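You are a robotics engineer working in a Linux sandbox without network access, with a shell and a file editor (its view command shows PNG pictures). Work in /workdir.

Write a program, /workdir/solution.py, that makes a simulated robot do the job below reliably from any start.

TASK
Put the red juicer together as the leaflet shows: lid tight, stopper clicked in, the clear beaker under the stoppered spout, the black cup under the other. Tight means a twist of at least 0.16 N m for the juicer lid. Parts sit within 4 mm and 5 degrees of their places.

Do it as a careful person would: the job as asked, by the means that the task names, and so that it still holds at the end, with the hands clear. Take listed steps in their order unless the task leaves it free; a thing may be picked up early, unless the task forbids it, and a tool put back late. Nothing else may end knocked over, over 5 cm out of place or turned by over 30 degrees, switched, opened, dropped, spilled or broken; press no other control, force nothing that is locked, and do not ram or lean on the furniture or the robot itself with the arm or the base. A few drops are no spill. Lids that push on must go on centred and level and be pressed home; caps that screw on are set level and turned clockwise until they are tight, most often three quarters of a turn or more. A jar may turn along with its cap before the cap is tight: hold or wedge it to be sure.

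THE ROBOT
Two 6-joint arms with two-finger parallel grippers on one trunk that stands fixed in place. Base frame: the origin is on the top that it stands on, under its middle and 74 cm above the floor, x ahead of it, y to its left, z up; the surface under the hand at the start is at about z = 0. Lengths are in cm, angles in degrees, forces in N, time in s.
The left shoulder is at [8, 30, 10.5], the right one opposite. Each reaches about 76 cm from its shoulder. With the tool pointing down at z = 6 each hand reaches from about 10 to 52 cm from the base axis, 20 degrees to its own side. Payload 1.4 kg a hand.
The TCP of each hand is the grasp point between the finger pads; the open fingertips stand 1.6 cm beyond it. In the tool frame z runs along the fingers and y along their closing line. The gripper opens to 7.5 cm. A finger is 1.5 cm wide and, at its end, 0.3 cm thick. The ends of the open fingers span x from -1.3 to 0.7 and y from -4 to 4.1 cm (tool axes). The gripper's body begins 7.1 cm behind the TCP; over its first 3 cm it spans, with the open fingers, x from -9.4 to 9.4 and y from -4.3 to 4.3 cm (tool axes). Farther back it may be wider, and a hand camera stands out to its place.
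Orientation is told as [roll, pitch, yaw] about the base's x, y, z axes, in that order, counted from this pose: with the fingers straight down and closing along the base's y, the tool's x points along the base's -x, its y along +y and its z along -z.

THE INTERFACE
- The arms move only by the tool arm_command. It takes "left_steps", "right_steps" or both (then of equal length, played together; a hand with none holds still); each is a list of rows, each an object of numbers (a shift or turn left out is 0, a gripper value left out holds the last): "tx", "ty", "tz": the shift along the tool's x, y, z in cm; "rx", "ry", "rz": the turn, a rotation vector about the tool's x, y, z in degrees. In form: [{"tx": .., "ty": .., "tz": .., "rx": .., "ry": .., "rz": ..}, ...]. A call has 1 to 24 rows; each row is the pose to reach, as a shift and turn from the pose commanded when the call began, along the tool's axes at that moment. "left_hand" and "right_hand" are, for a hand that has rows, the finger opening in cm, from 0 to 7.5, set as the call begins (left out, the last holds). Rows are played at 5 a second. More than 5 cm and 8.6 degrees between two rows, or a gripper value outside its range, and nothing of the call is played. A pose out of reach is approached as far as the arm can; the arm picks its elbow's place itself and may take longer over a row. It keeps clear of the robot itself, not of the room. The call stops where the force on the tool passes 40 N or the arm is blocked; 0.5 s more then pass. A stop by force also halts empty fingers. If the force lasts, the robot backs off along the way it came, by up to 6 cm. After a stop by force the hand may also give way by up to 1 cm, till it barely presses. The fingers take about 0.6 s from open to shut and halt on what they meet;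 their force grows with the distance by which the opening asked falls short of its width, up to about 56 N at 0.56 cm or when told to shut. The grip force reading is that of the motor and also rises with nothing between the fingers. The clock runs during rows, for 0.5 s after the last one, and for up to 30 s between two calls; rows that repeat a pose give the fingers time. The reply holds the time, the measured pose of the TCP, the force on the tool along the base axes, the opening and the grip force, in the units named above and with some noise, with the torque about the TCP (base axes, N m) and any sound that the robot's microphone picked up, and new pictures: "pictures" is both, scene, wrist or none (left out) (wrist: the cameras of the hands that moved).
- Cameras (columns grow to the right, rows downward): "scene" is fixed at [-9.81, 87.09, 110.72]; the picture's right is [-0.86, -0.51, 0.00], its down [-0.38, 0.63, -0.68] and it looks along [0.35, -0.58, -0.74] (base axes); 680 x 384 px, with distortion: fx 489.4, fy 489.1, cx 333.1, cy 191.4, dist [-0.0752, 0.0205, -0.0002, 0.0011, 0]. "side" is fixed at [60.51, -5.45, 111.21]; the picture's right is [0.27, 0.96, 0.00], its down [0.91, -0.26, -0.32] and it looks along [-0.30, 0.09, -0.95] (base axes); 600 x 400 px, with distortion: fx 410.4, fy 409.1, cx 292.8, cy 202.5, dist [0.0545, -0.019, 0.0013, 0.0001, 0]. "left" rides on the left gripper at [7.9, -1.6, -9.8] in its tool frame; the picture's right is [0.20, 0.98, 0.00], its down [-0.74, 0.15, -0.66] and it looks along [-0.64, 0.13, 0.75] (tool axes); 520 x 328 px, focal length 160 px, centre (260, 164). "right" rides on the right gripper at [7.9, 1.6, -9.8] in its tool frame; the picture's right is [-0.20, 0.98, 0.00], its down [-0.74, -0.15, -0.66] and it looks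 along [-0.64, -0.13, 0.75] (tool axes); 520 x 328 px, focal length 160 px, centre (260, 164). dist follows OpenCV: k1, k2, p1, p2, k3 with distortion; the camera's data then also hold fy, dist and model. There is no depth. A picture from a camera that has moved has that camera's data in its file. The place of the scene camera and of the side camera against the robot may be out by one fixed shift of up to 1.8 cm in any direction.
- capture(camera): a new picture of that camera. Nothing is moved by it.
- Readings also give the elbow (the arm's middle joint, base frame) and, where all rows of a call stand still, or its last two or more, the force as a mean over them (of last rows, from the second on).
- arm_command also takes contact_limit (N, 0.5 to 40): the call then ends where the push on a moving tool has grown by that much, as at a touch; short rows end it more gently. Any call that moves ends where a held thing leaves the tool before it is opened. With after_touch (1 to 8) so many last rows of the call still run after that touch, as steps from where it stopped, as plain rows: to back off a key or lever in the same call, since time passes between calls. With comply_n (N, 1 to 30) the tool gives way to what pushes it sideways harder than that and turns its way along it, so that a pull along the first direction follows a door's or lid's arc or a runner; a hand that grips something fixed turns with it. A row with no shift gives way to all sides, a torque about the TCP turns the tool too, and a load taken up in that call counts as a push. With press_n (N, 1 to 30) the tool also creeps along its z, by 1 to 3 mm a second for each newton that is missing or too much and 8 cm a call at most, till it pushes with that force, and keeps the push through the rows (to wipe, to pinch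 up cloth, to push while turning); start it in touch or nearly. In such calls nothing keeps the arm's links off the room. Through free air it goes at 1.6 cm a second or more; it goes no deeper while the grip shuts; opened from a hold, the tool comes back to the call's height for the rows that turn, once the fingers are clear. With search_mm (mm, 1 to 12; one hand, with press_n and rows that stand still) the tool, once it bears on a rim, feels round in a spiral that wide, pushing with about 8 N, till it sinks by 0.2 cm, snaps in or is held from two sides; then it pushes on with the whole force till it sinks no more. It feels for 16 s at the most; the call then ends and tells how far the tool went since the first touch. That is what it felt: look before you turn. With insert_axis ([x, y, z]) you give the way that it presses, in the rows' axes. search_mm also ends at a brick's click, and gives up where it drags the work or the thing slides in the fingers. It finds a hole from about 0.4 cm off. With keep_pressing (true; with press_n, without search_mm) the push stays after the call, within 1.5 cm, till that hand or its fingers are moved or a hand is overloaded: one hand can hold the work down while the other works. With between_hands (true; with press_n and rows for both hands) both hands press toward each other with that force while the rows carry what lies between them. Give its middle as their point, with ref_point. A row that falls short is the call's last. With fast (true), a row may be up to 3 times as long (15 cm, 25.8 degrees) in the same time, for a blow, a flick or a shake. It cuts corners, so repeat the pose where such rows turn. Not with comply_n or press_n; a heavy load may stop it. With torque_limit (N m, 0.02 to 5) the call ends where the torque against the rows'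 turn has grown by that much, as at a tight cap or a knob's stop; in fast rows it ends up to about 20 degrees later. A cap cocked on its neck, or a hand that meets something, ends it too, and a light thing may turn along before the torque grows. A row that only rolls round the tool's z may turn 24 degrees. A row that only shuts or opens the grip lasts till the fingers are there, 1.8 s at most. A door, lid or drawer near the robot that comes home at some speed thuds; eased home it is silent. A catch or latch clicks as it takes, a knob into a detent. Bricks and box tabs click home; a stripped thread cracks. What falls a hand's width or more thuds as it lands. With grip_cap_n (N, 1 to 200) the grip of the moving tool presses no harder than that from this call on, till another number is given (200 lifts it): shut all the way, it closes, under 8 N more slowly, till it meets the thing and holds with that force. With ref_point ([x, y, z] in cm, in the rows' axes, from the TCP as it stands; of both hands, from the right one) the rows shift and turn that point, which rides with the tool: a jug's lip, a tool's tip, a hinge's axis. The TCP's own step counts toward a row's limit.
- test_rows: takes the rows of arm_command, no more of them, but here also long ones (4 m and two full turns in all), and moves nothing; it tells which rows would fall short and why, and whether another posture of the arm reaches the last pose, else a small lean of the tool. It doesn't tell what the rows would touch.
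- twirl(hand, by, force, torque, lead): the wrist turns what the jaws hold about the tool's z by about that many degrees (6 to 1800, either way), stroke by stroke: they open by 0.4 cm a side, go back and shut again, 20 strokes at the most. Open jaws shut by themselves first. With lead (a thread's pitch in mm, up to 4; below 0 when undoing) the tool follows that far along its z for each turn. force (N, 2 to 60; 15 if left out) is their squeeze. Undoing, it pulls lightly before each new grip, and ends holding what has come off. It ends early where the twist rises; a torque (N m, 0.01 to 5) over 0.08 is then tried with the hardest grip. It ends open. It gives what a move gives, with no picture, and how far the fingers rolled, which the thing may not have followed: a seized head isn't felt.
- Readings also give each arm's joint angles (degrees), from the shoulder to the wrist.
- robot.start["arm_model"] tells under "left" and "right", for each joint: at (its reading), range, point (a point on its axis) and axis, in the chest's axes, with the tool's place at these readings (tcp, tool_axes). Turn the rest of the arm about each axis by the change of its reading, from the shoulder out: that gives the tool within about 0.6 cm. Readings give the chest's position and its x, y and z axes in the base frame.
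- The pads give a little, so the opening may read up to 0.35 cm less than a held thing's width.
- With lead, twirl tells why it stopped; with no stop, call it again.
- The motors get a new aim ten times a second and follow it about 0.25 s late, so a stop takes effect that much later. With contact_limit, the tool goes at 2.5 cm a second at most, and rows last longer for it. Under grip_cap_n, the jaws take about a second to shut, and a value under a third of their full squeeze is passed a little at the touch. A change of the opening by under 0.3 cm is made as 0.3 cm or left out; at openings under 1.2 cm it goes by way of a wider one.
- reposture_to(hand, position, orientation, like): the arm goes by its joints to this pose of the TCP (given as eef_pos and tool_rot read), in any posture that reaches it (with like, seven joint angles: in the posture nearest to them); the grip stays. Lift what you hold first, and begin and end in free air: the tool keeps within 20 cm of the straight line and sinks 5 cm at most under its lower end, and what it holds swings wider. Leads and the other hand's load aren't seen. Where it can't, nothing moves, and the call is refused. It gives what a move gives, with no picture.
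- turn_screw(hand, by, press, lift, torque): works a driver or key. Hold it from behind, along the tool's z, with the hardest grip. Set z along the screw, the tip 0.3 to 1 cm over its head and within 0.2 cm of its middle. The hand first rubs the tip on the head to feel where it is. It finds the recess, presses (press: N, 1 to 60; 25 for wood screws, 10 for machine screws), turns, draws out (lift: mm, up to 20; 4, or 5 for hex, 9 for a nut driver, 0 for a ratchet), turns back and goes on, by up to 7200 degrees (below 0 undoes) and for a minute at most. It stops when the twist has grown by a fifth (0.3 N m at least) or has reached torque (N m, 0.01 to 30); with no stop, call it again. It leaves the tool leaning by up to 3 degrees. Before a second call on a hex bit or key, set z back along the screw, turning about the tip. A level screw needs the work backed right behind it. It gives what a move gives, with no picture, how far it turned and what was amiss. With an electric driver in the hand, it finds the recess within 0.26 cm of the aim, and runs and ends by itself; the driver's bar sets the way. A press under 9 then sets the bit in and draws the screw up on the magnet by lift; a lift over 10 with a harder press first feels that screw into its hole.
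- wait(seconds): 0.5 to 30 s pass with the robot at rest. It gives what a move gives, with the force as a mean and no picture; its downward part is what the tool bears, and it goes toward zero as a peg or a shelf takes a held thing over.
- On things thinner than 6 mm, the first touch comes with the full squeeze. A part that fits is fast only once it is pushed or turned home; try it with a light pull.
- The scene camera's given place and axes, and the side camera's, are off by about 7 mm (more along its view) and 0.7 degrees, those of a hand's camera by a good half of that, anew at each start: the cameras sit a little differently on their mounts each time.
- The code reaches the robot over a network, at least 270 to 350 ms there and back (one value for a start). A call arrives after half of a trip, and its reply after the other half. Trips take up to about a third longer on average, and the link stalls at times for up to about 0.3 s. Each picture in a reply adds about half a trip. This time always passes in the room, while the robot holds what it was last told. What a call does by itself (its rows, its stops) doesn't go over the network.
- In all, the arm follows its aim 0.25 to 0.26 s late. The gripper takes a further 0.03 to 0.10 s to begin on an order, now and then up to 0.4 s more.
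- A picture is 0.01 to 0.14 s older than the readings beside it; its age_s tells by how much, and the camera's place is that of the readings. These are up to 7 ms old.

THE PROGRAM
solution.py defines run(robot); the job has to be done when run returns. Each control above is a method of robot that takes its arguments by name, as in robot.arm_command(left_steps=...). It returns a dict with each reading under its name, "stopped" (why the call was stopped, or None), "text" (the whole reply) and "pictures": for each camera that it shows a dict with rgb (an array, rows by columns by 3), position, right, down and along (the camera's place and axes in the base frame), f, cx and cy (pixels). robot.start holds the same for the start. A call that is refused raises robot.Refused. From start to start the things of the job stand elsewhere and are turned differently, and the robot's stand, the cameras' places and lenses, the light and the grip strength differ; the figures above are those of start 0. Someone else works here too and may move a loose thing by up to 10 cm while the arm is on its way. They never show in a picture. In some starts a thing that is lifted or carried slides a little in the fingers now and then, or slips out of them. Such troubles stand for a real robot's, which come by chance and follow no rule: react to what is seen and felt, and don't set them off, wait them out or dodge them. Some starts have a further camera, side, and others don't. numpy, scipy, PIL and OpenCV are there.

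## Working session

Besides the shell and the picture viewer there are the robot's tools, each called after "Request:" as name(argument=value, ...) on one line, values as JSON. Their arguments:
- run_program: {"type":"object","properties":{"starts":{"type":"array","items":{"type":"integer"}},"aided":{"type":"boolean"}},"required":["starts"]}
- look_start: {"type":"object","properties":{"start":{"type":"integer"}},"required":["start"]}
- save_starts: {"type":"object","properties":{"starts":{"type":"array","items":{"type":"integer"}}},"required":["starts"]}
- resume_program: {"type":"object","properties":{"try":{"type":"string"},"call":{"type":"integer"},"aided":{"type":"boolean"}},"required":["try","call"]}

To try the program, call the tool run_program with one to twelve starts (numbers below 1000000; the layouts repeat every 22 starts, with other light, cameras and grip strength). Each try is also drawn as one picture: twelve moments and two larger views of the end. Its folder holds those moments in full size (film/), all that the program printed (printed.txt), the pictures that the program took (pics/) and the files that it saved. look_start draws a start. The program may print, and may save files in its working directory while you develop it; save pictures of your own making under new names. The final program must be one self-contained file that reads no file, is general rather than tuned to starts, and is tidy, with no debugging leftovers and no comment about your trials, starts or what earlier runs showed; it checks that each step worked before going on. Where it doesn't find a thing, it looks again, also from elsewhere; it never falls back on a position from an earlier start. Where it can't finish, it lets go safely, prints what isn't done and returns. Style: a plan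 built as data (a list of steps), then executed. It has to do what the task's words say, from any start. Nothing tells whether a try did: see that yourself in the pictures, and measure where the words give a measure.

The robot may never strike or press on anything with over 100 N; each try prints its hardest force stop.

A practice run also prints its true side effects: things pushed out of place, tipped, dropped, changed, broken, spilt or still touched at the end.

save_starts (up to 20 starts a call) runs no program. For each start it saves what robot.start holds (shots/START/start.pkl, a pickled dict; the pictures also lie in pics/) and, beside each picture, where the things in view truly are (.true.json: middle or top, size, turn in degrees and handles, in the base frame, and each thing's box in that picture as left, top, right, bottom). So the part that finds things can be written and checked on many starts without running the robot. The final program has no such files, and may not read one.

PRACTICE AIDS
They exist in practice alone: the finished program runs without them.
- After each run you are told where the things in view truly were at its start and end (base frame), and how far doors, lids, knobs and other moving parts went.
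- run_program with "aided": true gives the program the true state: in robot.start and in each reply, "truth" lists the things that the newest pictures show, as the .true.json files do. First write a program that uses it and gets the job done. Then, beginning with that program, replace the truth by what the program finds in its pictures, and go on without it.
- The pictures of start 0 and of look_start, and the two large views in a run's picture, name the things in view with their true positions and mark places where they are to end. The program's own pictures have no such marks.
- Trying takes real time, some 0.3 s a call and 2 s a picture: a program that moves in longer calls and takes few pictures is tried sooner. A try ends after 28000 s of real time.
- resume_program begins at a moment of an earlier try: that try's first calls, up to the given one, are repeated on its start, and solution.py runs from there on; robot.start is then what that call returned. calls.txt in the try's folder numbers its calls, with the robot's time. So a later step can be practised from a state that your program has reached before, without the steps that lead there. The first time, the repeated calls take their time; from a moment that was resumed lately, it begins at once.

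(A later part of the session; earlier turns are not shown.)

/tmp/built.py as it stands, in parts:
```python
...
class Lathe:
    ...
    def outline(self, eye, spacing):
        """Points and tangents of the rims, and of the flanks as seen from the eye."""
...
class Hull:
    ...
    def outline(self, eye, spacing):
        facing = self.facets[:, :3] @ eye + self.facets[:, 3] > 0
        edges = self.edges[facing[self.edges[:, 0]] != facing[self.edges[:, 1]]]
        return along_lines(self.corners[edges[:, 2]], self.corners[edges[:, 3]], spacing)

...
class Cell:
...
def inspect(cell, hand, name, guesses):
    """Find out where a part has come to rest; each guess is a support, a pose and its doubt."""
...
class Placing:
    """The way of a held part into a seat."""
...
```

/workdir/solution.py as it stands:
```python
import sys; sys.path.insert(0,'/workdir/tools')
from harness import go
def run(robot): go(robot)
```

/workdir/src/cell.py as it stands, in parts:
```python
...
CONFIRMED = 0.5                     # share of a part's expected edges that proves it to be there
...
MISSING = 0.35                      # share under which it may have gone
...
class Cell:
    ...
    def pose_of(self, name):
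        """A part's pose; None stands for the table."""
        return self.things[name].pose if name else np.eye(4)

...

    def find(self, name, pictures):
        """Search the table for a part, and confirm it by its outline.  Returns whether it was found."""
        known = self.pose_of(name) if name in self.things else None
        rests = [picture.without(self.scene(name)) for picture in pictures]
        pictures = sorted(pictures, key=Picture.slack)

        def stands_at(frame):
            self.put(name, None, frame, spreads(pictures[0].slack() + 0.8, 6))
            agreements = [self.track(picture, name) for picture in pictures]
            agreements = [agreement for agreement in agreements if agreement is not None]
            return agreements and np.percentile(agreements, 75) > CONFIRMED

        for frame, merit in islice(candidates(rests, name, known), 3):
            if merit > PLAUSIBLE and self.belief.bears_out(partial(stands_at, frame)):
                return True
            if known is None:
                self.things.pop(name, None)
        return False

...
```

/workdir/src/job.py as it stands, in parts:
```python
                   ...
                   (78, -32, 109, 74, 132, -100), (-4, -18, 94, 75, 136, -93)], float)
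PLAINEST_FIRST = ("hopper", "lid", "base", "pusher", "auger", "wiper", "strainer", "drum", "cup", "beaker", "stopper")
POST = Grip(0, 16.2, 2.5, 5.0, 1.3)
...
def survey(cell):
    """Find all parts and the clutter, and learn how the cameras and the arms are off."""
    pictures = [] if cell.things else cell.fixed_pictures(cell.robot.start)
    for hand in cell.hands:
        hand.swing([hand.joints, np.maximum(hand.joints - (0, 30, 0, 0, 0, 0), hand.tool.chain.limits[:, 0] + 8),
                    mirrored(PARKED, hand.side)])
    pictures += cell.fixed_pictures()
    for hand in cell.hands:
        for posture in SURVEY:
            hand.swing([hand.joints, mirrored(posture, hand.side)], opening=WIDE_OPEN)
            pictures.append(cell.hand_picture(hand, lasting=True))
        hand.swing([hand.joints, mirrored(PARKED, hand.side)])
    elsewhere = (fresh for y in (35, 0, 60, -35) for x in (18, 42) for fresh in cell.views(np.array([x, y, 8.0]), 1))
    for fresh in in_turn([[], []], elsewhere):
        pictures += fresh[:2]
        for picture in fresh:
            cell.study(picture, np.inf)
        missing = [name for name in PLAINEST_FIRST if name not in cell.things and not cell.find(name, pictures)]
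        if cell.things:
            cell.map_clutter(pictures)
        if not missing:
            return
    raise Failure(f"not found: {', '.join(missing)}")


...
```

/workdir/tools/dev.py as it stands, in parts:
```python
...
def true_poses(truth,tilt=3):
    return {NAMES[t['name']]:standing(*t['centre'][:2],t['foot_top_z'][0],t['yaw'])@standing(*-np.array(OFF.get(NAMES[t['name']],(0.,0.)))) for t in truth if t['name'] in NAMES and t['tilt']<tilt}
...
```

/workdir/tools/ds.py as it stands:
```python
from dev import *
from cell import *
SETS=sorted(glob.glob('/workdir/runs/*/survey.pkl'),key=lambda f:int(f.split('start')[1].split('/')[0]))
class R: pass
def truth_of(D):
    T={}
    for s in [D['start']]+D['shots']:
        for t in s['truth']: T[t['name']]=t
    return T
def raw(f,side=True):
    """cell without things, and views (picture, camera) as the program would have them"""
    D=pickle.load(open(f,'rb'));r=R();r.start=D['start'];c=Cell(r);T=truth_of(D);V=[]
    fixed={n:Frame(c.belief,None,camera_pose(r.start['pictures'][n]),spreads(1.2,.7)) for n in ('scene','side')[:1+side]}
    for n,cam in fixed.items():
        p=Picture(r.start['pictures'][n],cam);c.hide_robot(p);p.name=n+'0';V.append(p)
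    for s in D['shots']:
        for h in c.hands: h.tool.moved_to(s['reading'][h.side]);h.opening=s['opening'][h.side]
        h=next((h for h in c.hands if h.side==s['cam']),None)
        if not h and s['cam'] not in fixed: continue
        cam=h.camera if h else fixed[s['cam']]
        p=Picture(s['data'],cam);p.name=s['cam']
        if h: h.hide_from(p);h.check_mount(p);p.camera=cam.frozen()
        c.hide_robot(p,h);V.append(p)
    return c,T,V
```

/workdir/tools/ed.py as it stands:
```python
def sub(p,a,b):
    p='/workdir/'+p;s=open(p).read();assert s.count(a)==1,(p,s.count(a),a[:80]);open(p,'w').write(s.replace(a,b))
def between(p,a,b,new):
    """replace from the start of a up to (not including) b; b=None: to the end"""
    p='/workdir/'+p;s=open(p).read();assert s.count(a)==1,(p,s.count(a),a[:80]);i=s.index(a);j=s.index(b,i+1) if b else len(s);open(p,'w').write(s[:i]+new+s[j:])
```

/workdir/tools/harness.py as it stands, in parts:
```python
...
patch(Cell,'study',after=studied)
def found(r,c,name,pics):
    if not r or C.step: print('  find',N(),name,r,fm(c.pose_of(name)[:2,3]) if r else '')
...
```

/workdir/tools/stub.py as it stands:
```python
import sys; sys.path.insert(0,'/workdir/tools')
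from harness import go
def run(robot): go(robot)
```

```bash
cd /workdir && cat > /tmp/e.py <<'E'
from ed import *
sub('src/cell.py','''    def find(self, name, pictures):
        """Search the table for a part, and confirm it by its outline.  Returns whether it was found."""''','''    def find(self, name, pictures, bar=MISSING):
        """Search the table for a part whose outline shows better than a bar.  Returns whether it was found."""''')
sub('src/cell.py','''            return agreements and np.percentile(agreements, 75) > CONFIRMED
''','''            return agreements and np.percentile(agreements, 75) > CONFIRMED and np.mean(agreements) > bar
''')
sub('src/job.py','''        missing = [name for name in PLAINEST_FIRST if name not in cell.things and not cell.find(name, pictures)]
''','''        for bar in (0.75, 0.62, MISSING):
            missing = [name for name in PLAINEST_FIRST if name not in cell.things and not cell.find(name, pictures, bar)]
''')
sub('src/job.py','PLAINEST_FIRST = ("hopper", "lid", "base",','PLAINEST_FIRST = ("base", "hopper", "lid",')
E
tools/py /tmp/e.py
cat > tools/dt.py <<'E'
"""detection test on survey datasets: dt.py [k n] -> datasets k::n"""
from ds import *
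cv2.setNumThreads(1)
from job import PLAINEST_FIRST
k,n=map(int,sys.argv[1:3]) if len(sys.argv)>2 else (0,1)
for f in SETS[k::n]:
  for side in (True,False):
    c,T,V=raw(f,side);P=true_poses(T.values(),99);t=time.process_time();o=[]
    for bar in (.75,.62,MISSING):
        miss=[m for m in PLAINEST_FIRST if m not in c.things and not c.find(m,V,bar)];o.append(','.join(m[:3] for m in miss))
    off=np.median([(c.pose_of(m)-P[m])[:2,3] for m in c.things if m in P],axis=0)
    e={m:np.linalg.norm((c.pose_of(m)-P[m])[:2,3]-off) for m in c.things if m in P}
    print(f.split('/')[-2],side,o,'worst %s %.1f'%max(e.items(),key=lambda x:x[1]),'t%.0f'%(time.process_time()-t),flush=True)
E
export OPENBLAS_NUM_THREADS=1; (tools/py tools/dt.py 0 2 > /tmp/a.txt 2>&1 &  tools/py tools/dt.py 1 2 > /tmp/b.txt 2>&1; wait); cat /tmp/a.txt /tmp/b.txt
```

```text
019_start1 True ['str,bea', '', ''] worst drum 0.2 t19
019_start1 False ['str,bea', '', ''] worst drum 0.3 t14
019_start3 True ['bea', '', ''] worst strainer 0.1 t17
019_start3 False ['', '', ''] worst strainer 0.1 t12
019_start7 True ['', '', ''] worst lid 0.2 t16
019_start7 False ['bas,str', '', ''] worst cup 0.3 t16
019_start12 True ['str,dru,bea', '', ''] worst stopper 0.3 t23
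019_start12 False ['str,dru,bea', '', ''] worst drum 0.3 t16
019_start15 True ['lid,str,bea', '', ''] worst wiper 0.1 t21
019_start15 False ['str,bea', '', ''] worst hopper 0.2 t15
019_start18 True ['bea', '', ''] worst stopper 0.1 t17
019_start18 False ['bea', 'bea', ''] worst beaker 0.2 t17
019_start2 True ['str,dru,bea', '', ''] worst cup 0.2 t17
019_start2 False ['str,dru,bea', '', ''] worst cup 0.2 t14
019_start5 True ['lid,bea', '', ''] worst cup 0.1 t20
019_start5 False ['bea', '', ''] worst base 0.1 t14
019_start10 True ['str,dru,bea', '', ''] worst wiper 0.2 t21
019_start10 False ['dru,bea', 'bea', ''] worst wiper 0.2 t16
019_start13 True ['str,dru,bea', '', ''] worst hopper 0.4 t21
019_start13 False ['str', '', ''] worst hopper 0.4 t14
019_start16 True ['str,bea', '', ''] worst cup 0.3 t20
019_start16 False ['hop,str', '', ''] worst hopper 0.4 t16
019_start21 True ['bea', '', ''] worst hopper 0.3 t17
019_start21 False ['', '', ''] worst hopper 0.4 t14
```

```bash
cd /workdir; cp tools/stub.py solution.py; cat tools/sm.sh; df -h /workdir | tail -1; du -sh runs
```

```text
#!/bin/bash
# compact view of a run's dev.txt: sm.sh RUNDIR [from-step] [to-step]
awk -v a=${2:-0} -v b=${3:-99} '/^STEP/{s=$2} (s>=a&&s<=b)||/^(END|FINAL)/' /workdir/runs/$1/dev.txt | grep -vE '^  L[0-9]+ #[0-9]+ [^|]*$' | sed -E 's/^(  L[0-9]+ #[0-9]+) [^|]*\|/\1/; s/; the commanded pose is now the measured one//; s/out of reach, approached as far as the arm can/OOR/' | cut -c1-${W:-150}
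/dev/vda        252G  7.1G   75G   9% /
2.2G	runs
```

Request:
run_program(starts=[44,46,48,58,59,60,62,63], aided=true)

```text
start 44: the program ran to its end; ended at 83 s after 26 calls; force stops 0; side effects: none; picture: runs/025_start44/film.png
truly, at the start (base frame, cm): juicer base middle [49.1, -4.4, 9.0], turned -102.0 degrees; juicer drum middle [42.3, 27.1, 3.8], turned -81.0 degrees; wiper frame middle [21.8, 31.4, 2.5], turned -93.0 degrees; juicer strainer middle [45.9, 9.5, 3.2], turned 85.0 degrees; auger middle [10.8, 0.5, 3.7], turned -179.0 degrees; hopper middle [21.3, -35.5, 2.6], turned 32.0 degrees; pusher middle [34.9, -2.7, 4.5], turned 76.0 degrees; juice beaker middle [25.5, 9.4, 5.3], turned 44.0 degrees; pulp cup middle [47.8, -39.8, 5.3], turned -130.0 degrees; juicer lid middle [52.0, -22.8, 3.8], turned 178.0 degrees; spout stopper middle [32.1, -26.6, 1.3], turned 60.0 degrees; leaflet middle [61.9, 29.0, 13.3], turned -90.0 degrees; beet shot bottle middle [37.0, -51.5, 4.1], turned -121.0 degrees; berry shot bottle middle [45.5, -52.0, 4.1], turned -80.0 degrees; carrot shot bottle middle [28.5, -51.0, 4.1], turned -84.0 degrees; melon shot bottle middle [43.0, -59.2, 4.1], turned -113.0 degrees
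truly, at the end (base frame, cm): juicer base middle [49.1, -4.4, 9.0], turned -102.0 degrees; juicer drum middle [42.3, 27.1, 3.8], turned -81.0 degrees; wiper frame middle [21.8, 31.4, 2.5], turned -93.0 degrees; juicer strainer middle [45.9, 9.5, 3.2], turned 85.0 degrees; auger middle [10.8, 0.5, 3.7], turned -179.0 degrees; hopper middle [21.3, -35.5, 2.6], turned 32.0 degrees; pusher middle [34.9, -2.7, 4.5], turned 76.0 degrees; juice beaker middle [25.5, 9.4, 5.3], turned 44.0 degrees; pulp cup middle [47.8, -39.8, 5.3], turned -130.0 degrees; juicer lid middle [52.0, -22.8, 3.8], turned 178.0 degrees; spout stopper middle [32.1, -26.6, 1.3], turned 60.0 degrees; carrot shot bottle middle [28.5, -51.0, 4.1], turned -84.0 degrees; ginger shot bottle middle [26.0, -58.5, 4.1], turned -125.0 degrees; beet shot bottle middle [37.0, -51.5, 4.1], turned -121.0 degrees; coconut shot bottle middle [34.0, -59.0, 4.1], turned -117.0 degrees; kale shot bottle middle [26.0, -67.0, 4.1], turned -88.0 degrees
CRASH

start 46: the program ran to its end; ended at 76 s after 26 calls; force stops 0; side effects: none; picture: runs/025_start46/film.png
truly, at the start (base frame, cm): juicer base middle [51.7, 10.5, 9.0], turned 10.0 degrees; juicer drum middle [41.2, 42.6, 3.8], turned -72.0 degrees; wiper frame middle [15.6, 47.4, 2.5], turned 171.0 degrees; juicer strainer middle [20.6, 30.8, 3.2], turned 7.0 degrees; auger middle [22.8, -4.1, 3.7], turned -102.0 degrees; hopper middle [20.6, -20.1, 2.6], turned 48.0 degrees; pusher middle [38.9, 10.5, 4.5], turned -114.0 degrees; juice beaker middle [14.4, 7.2, 5.3], turned 25.0 degrees; pulp cup middle [47.5, -25.7, 5.3], turned 155.0 degrees; juicer lid middle [43.7, -8.9, 3.8], turned -78.0 degrees; spout stopper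 middle [31.1, 17.1, 1.3], turned -9.0 degrees; beet shot bottle middle [37.0, -36.5, 4.1], turned -121.0 degrees; berry shot bottle middle [45.5, -37.0, 4.1], turned -80.0 degrees; carrot shot bottle middle [28.5, -36.0, 4.1], turned -84.0 degrees; melon shot bottle middle [43.0, -44.2, 4.1], turned -113.0 degrees; coconut shot bottle middle [34.0, -44.0, 4.1], turned -117.0 degrees
truly, at the end (base frame, cm): juicer base middle [51.7, 10.5, 9.0], turned 10.0 degrees; juicer drum middle [41.2, 42.6, 3.8], turned -72.0 degrees; wiper frame middle [15.6, 47.4, 2.5], turned 171.0 degrees; juicer strainer middle [20.6, 30.8, 3.2], turned 7.0 degrees; auger middle [22.8, -4.1, 3.7], turned -102.0 degrees; hopper middle [20.6, -20.1, 2.6], turned 48.0 degrees; pusher middle [38.9, 10.5, 4.5], turned -114.0 degrees; juice beaker middle [14.4, 7.2, 5.3], turned 25.0 degrees; pulp cup middle [47.5, -25.7, 5.3], turned 155.0 degrees; juicer lid middle [43.7, -8.9, 3.8], turned -78.0 degrees; spout stopper middle [31.1, 17.1, 1.3], turned -9.0 degrees; kale shot bottle middle [26.0, -52.0, 4.1], turned -88.0 degrees; ginger shot bottle middle [26.0, -43.5, 4.1], turned -125.0 degrees; coconut shot bottle middle [34.0, -44.0, 4.1], turned -117.0 degrees; carrot shot bottle middle [28.5, -36.0, 4.1], turned -84.0 degrees; beet shot bottle middle [37.0, -36.5, 4.1], turned -121.0 degrees
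CRASH

start 48: the program ran to its end; ended at 84 s after 26 calls; force stops 0; side effects: none; picture: runs/025_start48/film.png
truly, at the start (base frame, cm): juicer base middle [50.0, -1.0, 9.0], turned 176.0 degrees; juicer drum middle [40.6, 24.7, 3.8], turned -94.0 degrees; wiper frame middle [22.3, 38.7, 2.5], turned 115.0 degrees; juicer strainer middle [30.5, 6.3, 3.2], turned -63.0 degrees; auger middle [28.8, -8.1, 3.7], turned 76.0 degrees; hopper middle [24.4, -24.6, 2.6], turned -83.0 degrees; pusher middle [11.1, -0.1, 4.5], turned -7.0 degrees; juice beaker middle [20.9, 21.2, 5.3], turned 115.0 degrees; pulp cup middle [36.6, -37.5, 5.3], turned -178.0 degrees; juicer lid middle [51.6, -22.2, 3.8], turned -40.0 degrees; spout stopper middle [16.9, -2.1, 1.3], turned -95.0 degrees; beet shot bottle middle [37.0, -46.5, 4.1], turned -121.0 degrees; berry shot bottle middle [45.5, -47.0, 4.1], turned -80.0 degrees; carrot shot bottle middle [28.5, -46.0, 4.1], turned -84.0 degrees; leaflet middle [61.9, 34.0, 13.3], turned -90.0 degrees; melon shot bottle middle [43.0, -54.2, 4.1], turned -113.0 degrees
truly, at the end (base frame, cm): juicer base middle [50.0, -1.0, 9.0], turned 176.0 degrees; juicer drum middle [40.6, 24.7, 3.8], turned -94.0 degrees; wiper frame middle [22.3, 38.7, 2.5], turned 115.0 degrees; juicer strainer middle [30.5, 6.3, 3.2], turned -63.0 degrees; auger middle [28.8, -8.1, 3.7], turned 76.0 degrees; hopper middle [24.4, -24.6, 2.6], turned -83.0 degrees; pusher middle [11.1, -0.1, 4.5], turned -7.0 degrees; juice beaker middle [20.9, 21.2, 5.3], turned 115.0 degrees; pulp cup middle [36.6, -37.5, 5.3], turned -178.0 degrees; juicer lid middle [51.6, -22.2, 3.8], turned -40.0 degrees; spout stopper middle [16.9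, -2.1, 1.3], turned -95.0 degrees; ginger shot bottle middle [26.0, -53.5, 4.1], turned -125.0 degrees; carrot shot bottle middle [28.5, -46.0, 4.1], turned -84.0 degrees; coconut shot bottle middle [34.0, -54.0, 4.1], turned -117.0 degrees; beet shot bottle middle [37.0, -46.5, 4.1], turned -121.0 degrees; kale shot bottle middle [26.0, -62.0, 4.1], turned -88.0 degrees
CRASH

start 58: the program ran to its end; ended at 71 s after 26 calls; force stops 0; side effects: none; picture: runs/025_start58/film.png
truly, at the start (base frame, cm): juicer base middle [37.4, 17.9, 9.0], turned -177.0 degrees; juicer drum middle [42.7, 50.3, 3.8], turned -88.0 degrees; wiper frame middle [16.2, 65.0, 2.5], turned 129.0 degrees; juicer strainer middle [15.6, 41.2, 3.2], turned 57.0 degrees; auger middle [18.6, 17.5, 3.7], turned 134.0 degrees; hopper middle [35.9, 0.7, 2.6], turned -109.0 degrees; pusher middle [19.7, 7.5, 4.5], turned -132.0 degrees; juice beaker middle [28.0, 42.7, 5.3], turned 23.0 degrees; pulp cup middle [26.3, -18.2, 5.3], turned -14.0 degrees; juicer lid middle [54.9, 4.2, 3.8], turned -77.0 degrees; spout stopper middle [10.8, 0.1, 1.3], turned 117.0 degrees; beet shot bottle middle [37.0, -26.5, 4.1], turned -121.0 degrees; melon shot bottle middle [43.0, -34.2, 4.1], turned -113.0 degrees; berry shot bottle middle [45.5, -27.0, 4.1], turned -80.0 degrees; coconut shot bottle middle [34.0, -34.0, 4.1], turned -117.0 degrees; carrot shot bottle middle [28.5, -26.0, 4.1], turned -84.0 degrees
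truly, at the end (base frame, cm): juicer base middle [37.4, 17.9, 9.0], turned -177.0 degrees; juicer drum middle [42.7, 50.3, 3.8], turned -88.0 degrees; wiper frame middle [16.2, 65.0, 2.5], turned 129.0 degrees; juicer strainer middle [15.6, 41.2, 3.2], turned 57.0 degrees; auger middle [18.6, 17.5, 3.7], turned 134.0 degrees; hopper middle [35.9, 0.7, 2.6], turned -109.0 degrees; pusher middle [19.7, 7.5, 4.5], turned -132.0 degrees; juice beaker middle [28.0, 42.7, 5.3], turned 23.0 degrees; pulp cup middle [26.3, -18.2, 5.3], turned -14.0 degrees; juicer lid middle [54.9, 4.2, 3.8], turned -77.0 degrees; spout stopper middle [10.8, 0.1, 1.3], turned 117.0 degrees; kale shot bottle middle [26.0, -42.0, 4.1], turned -88.0 degrees; ginger shot bottle middle [26.0, -33.5, 4.1], turned -125.0 degrees; coconut shot bottle middle [34.0, -34.0, 4.1], turned -117.0 degrees; week rack middle [41.0, -52.0, 1.5], turned -90.0 degrees; carrot shot bottle middle [28.5, -26.0, 4.1], turned -84.0 degrees
CRASH

start 59: the program ran to its end; ended at 74 s after 26 calls; force stops 0; side effects: none; picture: runs/025_start59/film.png
truly, at the start (base frame, cm): juicer base middle [39.5, -17.8, 9.0], turned -92.0 degrees; juicer drum middle [42.8, 11.6, 3.8], turned -86.0 degrees; wiper frame middle [23.7, 22.9, 2.5], turned 128.0 degrees; juicer strainer middle [18.0, 7.3, 3.2], turned 175.0 degrees; auger middle [20.1, -22.5, 3.7], turned -77.0 degrees; hopper middle [15.6, -56.2, 2.6], turned -34.0 degrees; pusher middle [22.8, -34.2, 4.5], turned -27.0 degrees; juice beaker middle [28.0, -2.0, 5.3], turned -89.0 degrees; pulp cup middle [55.5, -51.9, 5.3], turned -179.0 degrees; juicer lid middle [44.6, -36.6, 3.8], turned -155.0 degrees; spout stopper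 middle [48.7, -50.5, 1.3], turned 62.0 degrees; carrot shot bottle middle [28.5, -66.0, 4.1], turned -84.0 degrees; ginger shot bottle middle [26.0, -73.5, 4.1], turned -125.0 degrees; beet shot bottle middle [37.0, -66.5, 4.1], turned -121.0 degrees; coconut shot bottle middle [34.0, -74.0, 4.1], turned -117.0 degrees; kale shot bottle middle [26.0, -82.0, 4.1], turned -88.0 degrees
truly, at the end (base frame, cm): juicer base middle [39.5, -17.8, 9.0], turned -92.0 degrees; juicer drum middle [42.8, 11.6, 3.8], turned -86.0 degrees; wiper frame middle [23.7, 22.9, 2.5], turned 128.0 degrees; juicer strainer middle [18.0, 7.3, 3.2], turned 175.0 degrees; auger middle [20.1, -22.5, 3.7], turned -77.0 degrees; hopper middle [15.6, -56.2, 2.6], turned -34.0 degrees; pusher middle [22.8, -34.2, 4.5], turned -27.0 degrees; juice beaker middle [28.0, -2.0, 5.3], turned -89.0 degrees; pulp cup middle [55.5, -51.9, 5.3], turned -179.0 degrees; juicer lid middle [44.6, -36.6, 3.8], turned -155.0 degrees; spout stopper middle [48.7, -50.5, 1.3], turned 62.0 degrees; orange slice middle [25.2, 52.9, 1.7], turned -90.0 degrees; pineapple ring middle [33.6, 52.9, 1.7], turned 111.0 degrees; kiwi slice middle [16.8, 52.9, 1.7], turned 178.0 degrees; pineapple ring middle [25.2, 61.3, 1.7], turned -23.0 degrees; fruit board middle [21.0, 61.3, 0.6], turned -90.0 degrees
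CRASH

start 60: the program ran to its end; ended at 88 s after 26 calls; force stops 0; side effects: none; picture: runs/025_start60/film.png
truly, at the start (base frame, cm): juicer base middle [53.6, 9.3, 9.0], turned 130.0 degrees; juicer drum middle [40.7, 34.7, 3.8], turned -79.0 degrees; wiper frame middle [13.9, 50.6, 2.5], turned -109.0 degrees; juicer strainer middle [20.1, 18.5, 3.2], turned -76.0 degrees; auger middle [35.4, 10.4, 3.7], turned -119.0 degrees; hopper middle [17.7, -10.0, 2.6], turned -12.0 degrees; pusher middle [15.5, 3.3, 4.5], turned 84.0 degrees; juice beaker middle [22.4, 36.7, 5.3], turned 66.0 degrees; pulp cup middle [45.3, -26.4, 5.3], turned 143.0 degrees; juicer lid middle [40.6, -10.3, 3.8], turned -11.0 degrees; spout stopper middle [25.5, -29.2, 1.3], turned 123.0 degrees; beet shot bottle middle [37.0, -36.5, 4.1], turned -121.0 degrees; berry shot bottle middle [45.5, -37.0, 4.1], turned -80.0 degrees; carrot shot bottle middle [28.5, -36.0, 4.1], turned -84.0 degrees; melon shot bottle middle [43.0, -44.2, 4.1], turned -113.0 degrees; coconut shot bottle middle [34.0, -44.0, 4.1], turned -117.0 degrees
truly, at the end (base frame, cm): juicer base middle [53.6, 9.3, 9.0], turned 130.0 degrees; juicer drum middle [40.7, 34.7, 3.8], turned -79.0 degrees; wiper frame middle [13.9, 50.6, 2.5], turned -109.0 degrees; juicer strainer middle [20.1, 18.5, 3.2], turned -76.0 degrees; auger middle [35.4, 10.4, 3.7], turned -119.0 degrees; hopper middle [17.7, -10.0, 2.6], turned -12.0 degrees; pusher middle [15.5, 3.3, 4.5], turned 84.0 degrees; juice beaker middle [22.4, 36.7, 5.3], turned 66.0 degrees; pulp cup middle [45.3, -26.4, 5.3], turned 143.0 degrees; juicer lid middle [40.6, -10.3, 3.8], turned -11.0 degrees; spout stopper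 middle [25.5, -29.2, 1.3], turned 123.0 degrees; kale shot bottle middle [26.0, -52.0, 4.1], turned -88.0 degrees; ginger shot bottle middle [26.0, -43.5, 4.1], turned -125.0 degrees; coconut shot bottle middle [34.0, -44.0, 4.1], turned -117.0 degrees; carrot shot bottle middle [28.5, -36.0, 4.1], turned -84.0 degrees; beet shot bottle middle [37.0, -36.5, 4.1], turned -121.0 degrees
CRASH

start 62: the program ran to its end; ended at 73 s after 26 calls; force stops 0; side effects: none; picture: runs/025_start62/film.png
truly, at the start (base frame, cm): juicer base middle [44.4, -6.8, 9.0], turned 95.0 degrees; juicer drum middle [43.1, 21.9, 3.8], turned -84.0 degrees; wiper frame middle [24.5, 34.3, 2.5], turned -55.0 degrees; juicer strainer middle [32.4, -21.2, 3.2], turned -4.0 degrees; auger middle [12.7, 1.6, 3.7], turned -146.0 degrees; hopper middle [24.4, -42.2, 2.6], turned -164.0 degrees; pusher middle [16.5, -20.0, 4.5], turned -166.0 degrees; juice beaker middle [26.5, 13.0, 5.3], turned -168.0 degrees; pulp cup middle [52.7, -42.2, 5.3], turned -101.0 degrees; juicer lid middle [51.9, -23.5, 3.8], turned 89.0 degrees; spout stopper middle [35.9, -44.4, 1.3], turned 93.0 degrees; carrot shot bottle middle [28.5, -56.0, 4.1], turned -84.0 degrees; ginger shot bottle middle [26.0, -63.5, 4.1], turned -125.0 degrees; beet shot bottle middle [37.0, -56.5, 4.1], turned -121.0 degrees; coconut shot bottle middle [34.0, -64.0, 4.1], turned -117.0 degrees; leaflet middle [61.9, 24.0, 13.3], turned -90.0 degrees
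truly, at the end (base frame, cm): juicer base middle [44.4, -6.8, 9.0], turned 95.0 degrees; juicer drum middle [43.1, 21.9, 3.8], turned -84.0 degrees; wiper frame middle [24.5, 34.3, 2.5], turned -55.0 degrees; juicer strainer middle [32.4, -21.2, 3.2], turned -4.0 degrees; auger middle [12.7, 1.6, 3.7], turned -146.0 degrees; hopper middle [24.4, -42.2, 2.6], turned -164.0 degrees; pusher middle [16.5, -20.0, 4.5], turned -166.0 degrees; juice beaker middle [26.5, 13.0, 5.3], turned -168.0 degrees; pulp cup middle [52.7, -42.2, 5.3], turned -101.0 degrees; juicer lid middle [51.9, -23.5, 3.8], turned 89.0 degrees; spout stopper middle [35.9, -44.4, 1.3], turned 93.0 degrees; carrot shot bottle middle [28.5, -56.0, 4.1], turned -84.0 degrees; beet shot bottle middle [37.0, -56.5, 4.1], turned -121.0 degrees; ginger shot bottle middle [26.0, -63.5, 4.1], turned -125.0 degrees; coconut shot bottle middle [34.0, -64.0, 4.1], turned -117.0 degrees; orange slice middle [25.2, 62.9, 1.7], turned -90.0 degrees
CRASH

start 63: the program ran to its end; ended at 82 s after 26 calls; force stops 0; side effects: none; picture: runs/025_start63/film.png
truly, at the start (base frame, cm): juicer base middle [44.9, -16.0, 9.0], turned -90.0 degrees; juicer drum middle [43.1, 11.9, 3.8], turned -84.0 degrees; wiper frame middle [19.5, 22.5, 2.5], turned 80.0 degrees; juicer strainer middle [25.8, -4.6, 3.2], turned 122.0 degrees; auger middle [20.4, -15.9, 3.7], turned -82.0 degrees; hopper middle [15.9, -50.4, 2.6], turned -11.0 degrees; pusher middle [37.1, -54.8, 4.5], turned 5.0 degrees; juice beaker middle [14.0, 7.5, 5.3], turned 53.0 degrees; pulp cup middle [46.6, -56.4, 5.3], turned 112.0 degrees; juicer lid middle [48.3, -37.3, 3.8], turned -153.0 degrees; spout stopper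 middle [28.4, -29.8, 1.3], turned 114.0 degrees; carrot shot bottle middle [28.5, -66.0, 4.1], turned -84.0 degrees; ginger shot bottle middle [26.0, -73.5, 4.1], turned -125.0 degrees; beet shot bottle middle [37.0, -66.5, 4.1], turned -121.0 degrees; coconut shot bottle middle [34.0, -74.0, 4.1], turned -117.0 degrees; kale shot bottle middle [26.0, -82.0, 4.1], turned -88.0 degrees
truly, at the end (base frame, cm): juicer base middle [44.9, -16.0, 9.0], turned -90.0 degrees; juicer drum middle [43.1, 11.9, 3.8], turned -84.0 degrees; wiper frame middle [19.5, 22.5, 2.5], turned 80.0 degrees; juicer strainer middle [25.8, -4.6, 3.2], turned 122.0 degrees; auger middle [20.4, -15.9, 3.7], turned -82.0 degrees; hopper middle [15.9, -50.4, 2.6], turned -11.0 degrees; pusher middle [37.1, -54.8, 4.5], turned 5.0 degrees; juice beaker middle [14.0, 7.5, 5.3], turned 53.0 degrees; pulp cup middle [46.6, -56.4, 5.3], turned 112.0 degrees; juicer lid middle [48.3, -37.3, 3.8], turned -153.0 degrees; spout stopper middle [28.4, -29.8, 1.3], turned 114.0 degrees; orange slice middle [25.2, 52.9, 1.7], turned -90.0 degrees; kiwi slice middle [16.8, 52.9, 1.7], turned 178.0 degrees; pineapple ring middle [33.6, 52.9, 1.7], turned 111.0 degrees; pineapple ring middle [25.2, 61.3, 1.7], turned -23.0 degrees; carrot shot bottle middle [28.5, -66.0, 4.1], turned -84.0 degrees
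CRASH
```

```bash
cd /workdir && tail -8 runs/025_start44/dev.txt; sed -i 's/^def found(r,c,name,pics):/def found(r,c,name,pics,bar=0):/; s/    if not r or C.step: print(.  find./    if (not r and bar<.4) or C.step: print('"'"'  find'"'"'/' tools/harness.py; grep -n "def found" -A2 tools/harness.py; cat tools/kinsim.py
```

```text
  File "/workdir/tools/harness.py", line 48, in g
    r=f(*a,**k)
  File "/workdir/tools/harness.py", line 49, in g
    if after: after(r,*a,**k)
              ~~~~~^^^^^^^^^^
TypeError: found() takes 4 positional arguments but 5 were given
FINAL !!dru(-28.8 -12.7 -12.5)y21 t0 !!wip(-7.7 -18.5 -0.6)y-12 t0 !!str(17.7 1.9 -0.6)y0 t0 !!aug(21.1 -34.2 -0.6)y0 t0 !!lid(50.6 2.9 -6.5)y0 t0 !!hop(30.2 13.8 -5.5)y0 t0 !!pus(17.8 -19.5 -2.5)y0 t0 !!sto(60.4 -17.4 -2.4)y0 t0 !!bea(2.2 -24.5 0.0)y0 t0 !!cup(24.1 7.5 0.0)y0 t0
END CRASH call 26 sim68 real119 cpu7 MB284
60:def found(r,c,name,pics,bar=0):
61-    if (not r and bar<.4) or C.step: print('  find',N(),name,r,fm(c.pose_of(name)[:2,3]) if r else '')
62-patch(Cell,'find',after=found)
"""Kinematic play-through of the real job code, with paths: kinsim.py [-v] [-m seed] layout|RUN:step ..."""
import os
for k in('OPENBLAS_NUM_THREADS','OMP_NUM_THREADS'): os.environ[k]='1'
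from dev import *
import job,handling,hands,cell as cellmod,io,contextlib,traceback
from job import *
class Proxy: pass
class U(pickle.Unpickler):
    def find_class(s,m,n): return Proxy if n=='Proxy' else super().find_class(m,n)
def layout(k):
    fs=[f for f in sorted(glob.glob('/workdir/runs/02[1-9]_start*/ck1.pkl')+glob.glob('/workdir/runs/0[3-9]*_start*/ck1.pkl')) if int(f.split('start')[1].split('/')[0])%22==k]
    return fs
def loadck(f):
    c=U(open(f,'rb')).load();c.__dict__.setdefault('screwed',0)
    for h in c.hands: h.__dict__.setdefault('mishaps',[])
    P=c.clutter.data;A=np.vstack([h.spheres(mirrored(PARKED,h.side)) for h in c.hands]);c.clutter=cKDTree(P[(cdist(P,A[:,:3])-A[:,3]).min(1)>4.5])
    return c
def fm(a,n=0): return '('+' '.join('%.*f'%(n,x) for x in np.ravel(a))+')'
LOG=[];V=False
def log(s):
    LOG.append(s)
    if V: print(s,file=sys.stderr,flush=True)
def command(h,readings,origin,opening=None,**o):
    r=h.aim@inverse(origin)@np.array(readings)[-1];h.tool.reading=h.aim=pose(r[:3,3],rotation(turn_of(r)))
    if opening is not None: h.opening=opening
    return False
def fake():
    Hand.command=command
    Cell.look=lambda c,h,n=None:set(c.things);Cell.review=lambda c:None
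    def squeeze(h,g,n): h.opening=g.width
    def inspect(c,h,n,gs): c.put(n,*gs[0])
    handling.squeeze=job.squeeze=squeeze;handling.inspect=job.inspect=inspect
    def insert(p): p.hand.glide(p.tool(max(p.floor(),0)*UP))
    Placing.insert=Placing.set_down=insert;Cell.measure=lambda c,n:None;Placing.aim_again=lambda p,r:None
    def wind(h): return 1
    job.wind_up=wind
    sf=Hand.set_fingers
    def setf(h,o,force=200):
        sf(h,o,force)
        if o==0: h.opening=4.8;h.sounds='snap'
    Hand.set_fingers=setf
    fo=Hand.follow
    def follow(h,poses,**o):
        fo(h,poses);return 'torque_limit' in o and C.screwed>200
    Hand.follow=follow
    tr=handling.transfer
    def transfer(c,n,h,g,s):
        log('%s:%s%.0f%s'%(n[:3],h.side[0],180-tilt_of(g),'' if s.on else '>'+fm(s.local[:2,3])));tr(c,n,h,g,s)
    handling.transfer=job.transfer=transfer
    bt=job.best_course
    def best_course(c):
        t0=time.process_time();r=bt(c);log('stay' if r is None else 'move%d%s(t%.0f)'%(sum(wrapped(yaw_of(b)-yaw_of(a)) for a,b in zip(r,r[1:])),fm((r[-1]-r[0])[:2,3]),time.process_time()-t0));return r
    job.best_course=best_course
    pa=Space.path
    def path(sp,*a):
        t0=time.process_time();r=pa(sp,*a);t=time.process_time()-t0
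        if r is None: pickle.dump((sp,a),open('/tmp/nopath_%s.pkl'%TAG,'wb'));log('NOPATH')
        elif t>2: log('~%.0f'%t)
        return r
    Space.path=path
def play(c,first=1):
    global C;C=c;LOG.clear();t0=time.process_time();res='ok'
    for k,step in list(enumerate(job.PLAN))[first:]:
        out=io.StringIO();pickle.dump(c,open('/tmp/ks_%s_%d.pkl'%(TAG,k),'wb'))
        with contextlib.redirect_stdout(out): ok=job.carry_out(c,*step)
        for l in dict.fromkeys(out.getvalue().splitlines()): log('['+l.split(': ')[-1]+']')
        if not ok: res='FAIL%d'%k;break
    return '%s t%.0f '%(res,time.process_time()-t0)+' '.join(LOG)
def shake(c,seed):
    """move the base and two parts a little, as another start's estimate or a co-worker would"""
    rng=np.random.default_rng(seed)
    for n in rng.choice([n for n in c.things if n!='base'],2,replace=False):
        for _ in range(50):
            F=shifted(c.pose_of(n),np.r_[rng.uniform(-7,7,2),0])@standing(yaw=rng.uniform(-20,20));P=apply(F,PARTS[n].skin)
            others=np.vstack([apply(f,PARTS[m].skin) for m,f in c.scene(n).items()]+[c.clutter.data]+[h.tool.chain.column[:,:3]+(5,0,0) for h in c.hands])
            if cKDTree(others[:,:2]).query(P[:,:2])[0].min()>2.5 and 12<F[0,3]<54: c.put(n,None,F,SNUG);break
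    c.put('base',None,twisted(c.pose_of('base'),np.r_[rng.normal(size=2)*.3,0,0,0,rng.normal()*.02]),SNUG)
if __name__=='__main__':
    fake();args=sys.argv[1:];seed=None
    if '-v' in args: V=True;args.remove('-v')
    if '-m' in args: i=args.index('-m');seed=int(args[i+1]);del args[i:i+2]
    for a in args:
        TAG=a.replace(':','_').replace('/','')
        try:
            if ':' in a: run,k=a.split(':');c=loadck('/workdir/runs/%s/ck%s.pkl'%(run,k));k=int(k)
            else: fs=layout(int(a));c=loadck(fs[-1] if seed is None else fs[seed%len(fs)]);k=1
            if seed is not None: shake(c,seed*100+int(a))
            print(a,play(c,k),flush=True)
        except Exception: print(a,'CRASH',' '.join(LOG));traceback.print_exc()
```

```bash
cd /workdir && rm -rf runs/025_start*/film runs/025_start*/pics; tools/py - <<'E'
import harness,inspect
from harness import *
# every hook must accept the arguments of what it wraps
print(inspect.signature(Cell.find), inspect.signature(found), inspect.signature(Cell.measure), inspect.signature(Placing.lower), inspect.signature(Cell.study))
E
```

```text
Traceback (most recent call last):
  File "<stdin>", line 4, in <module>
AttributeError: 'function' object has no attribute 'signature'
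```

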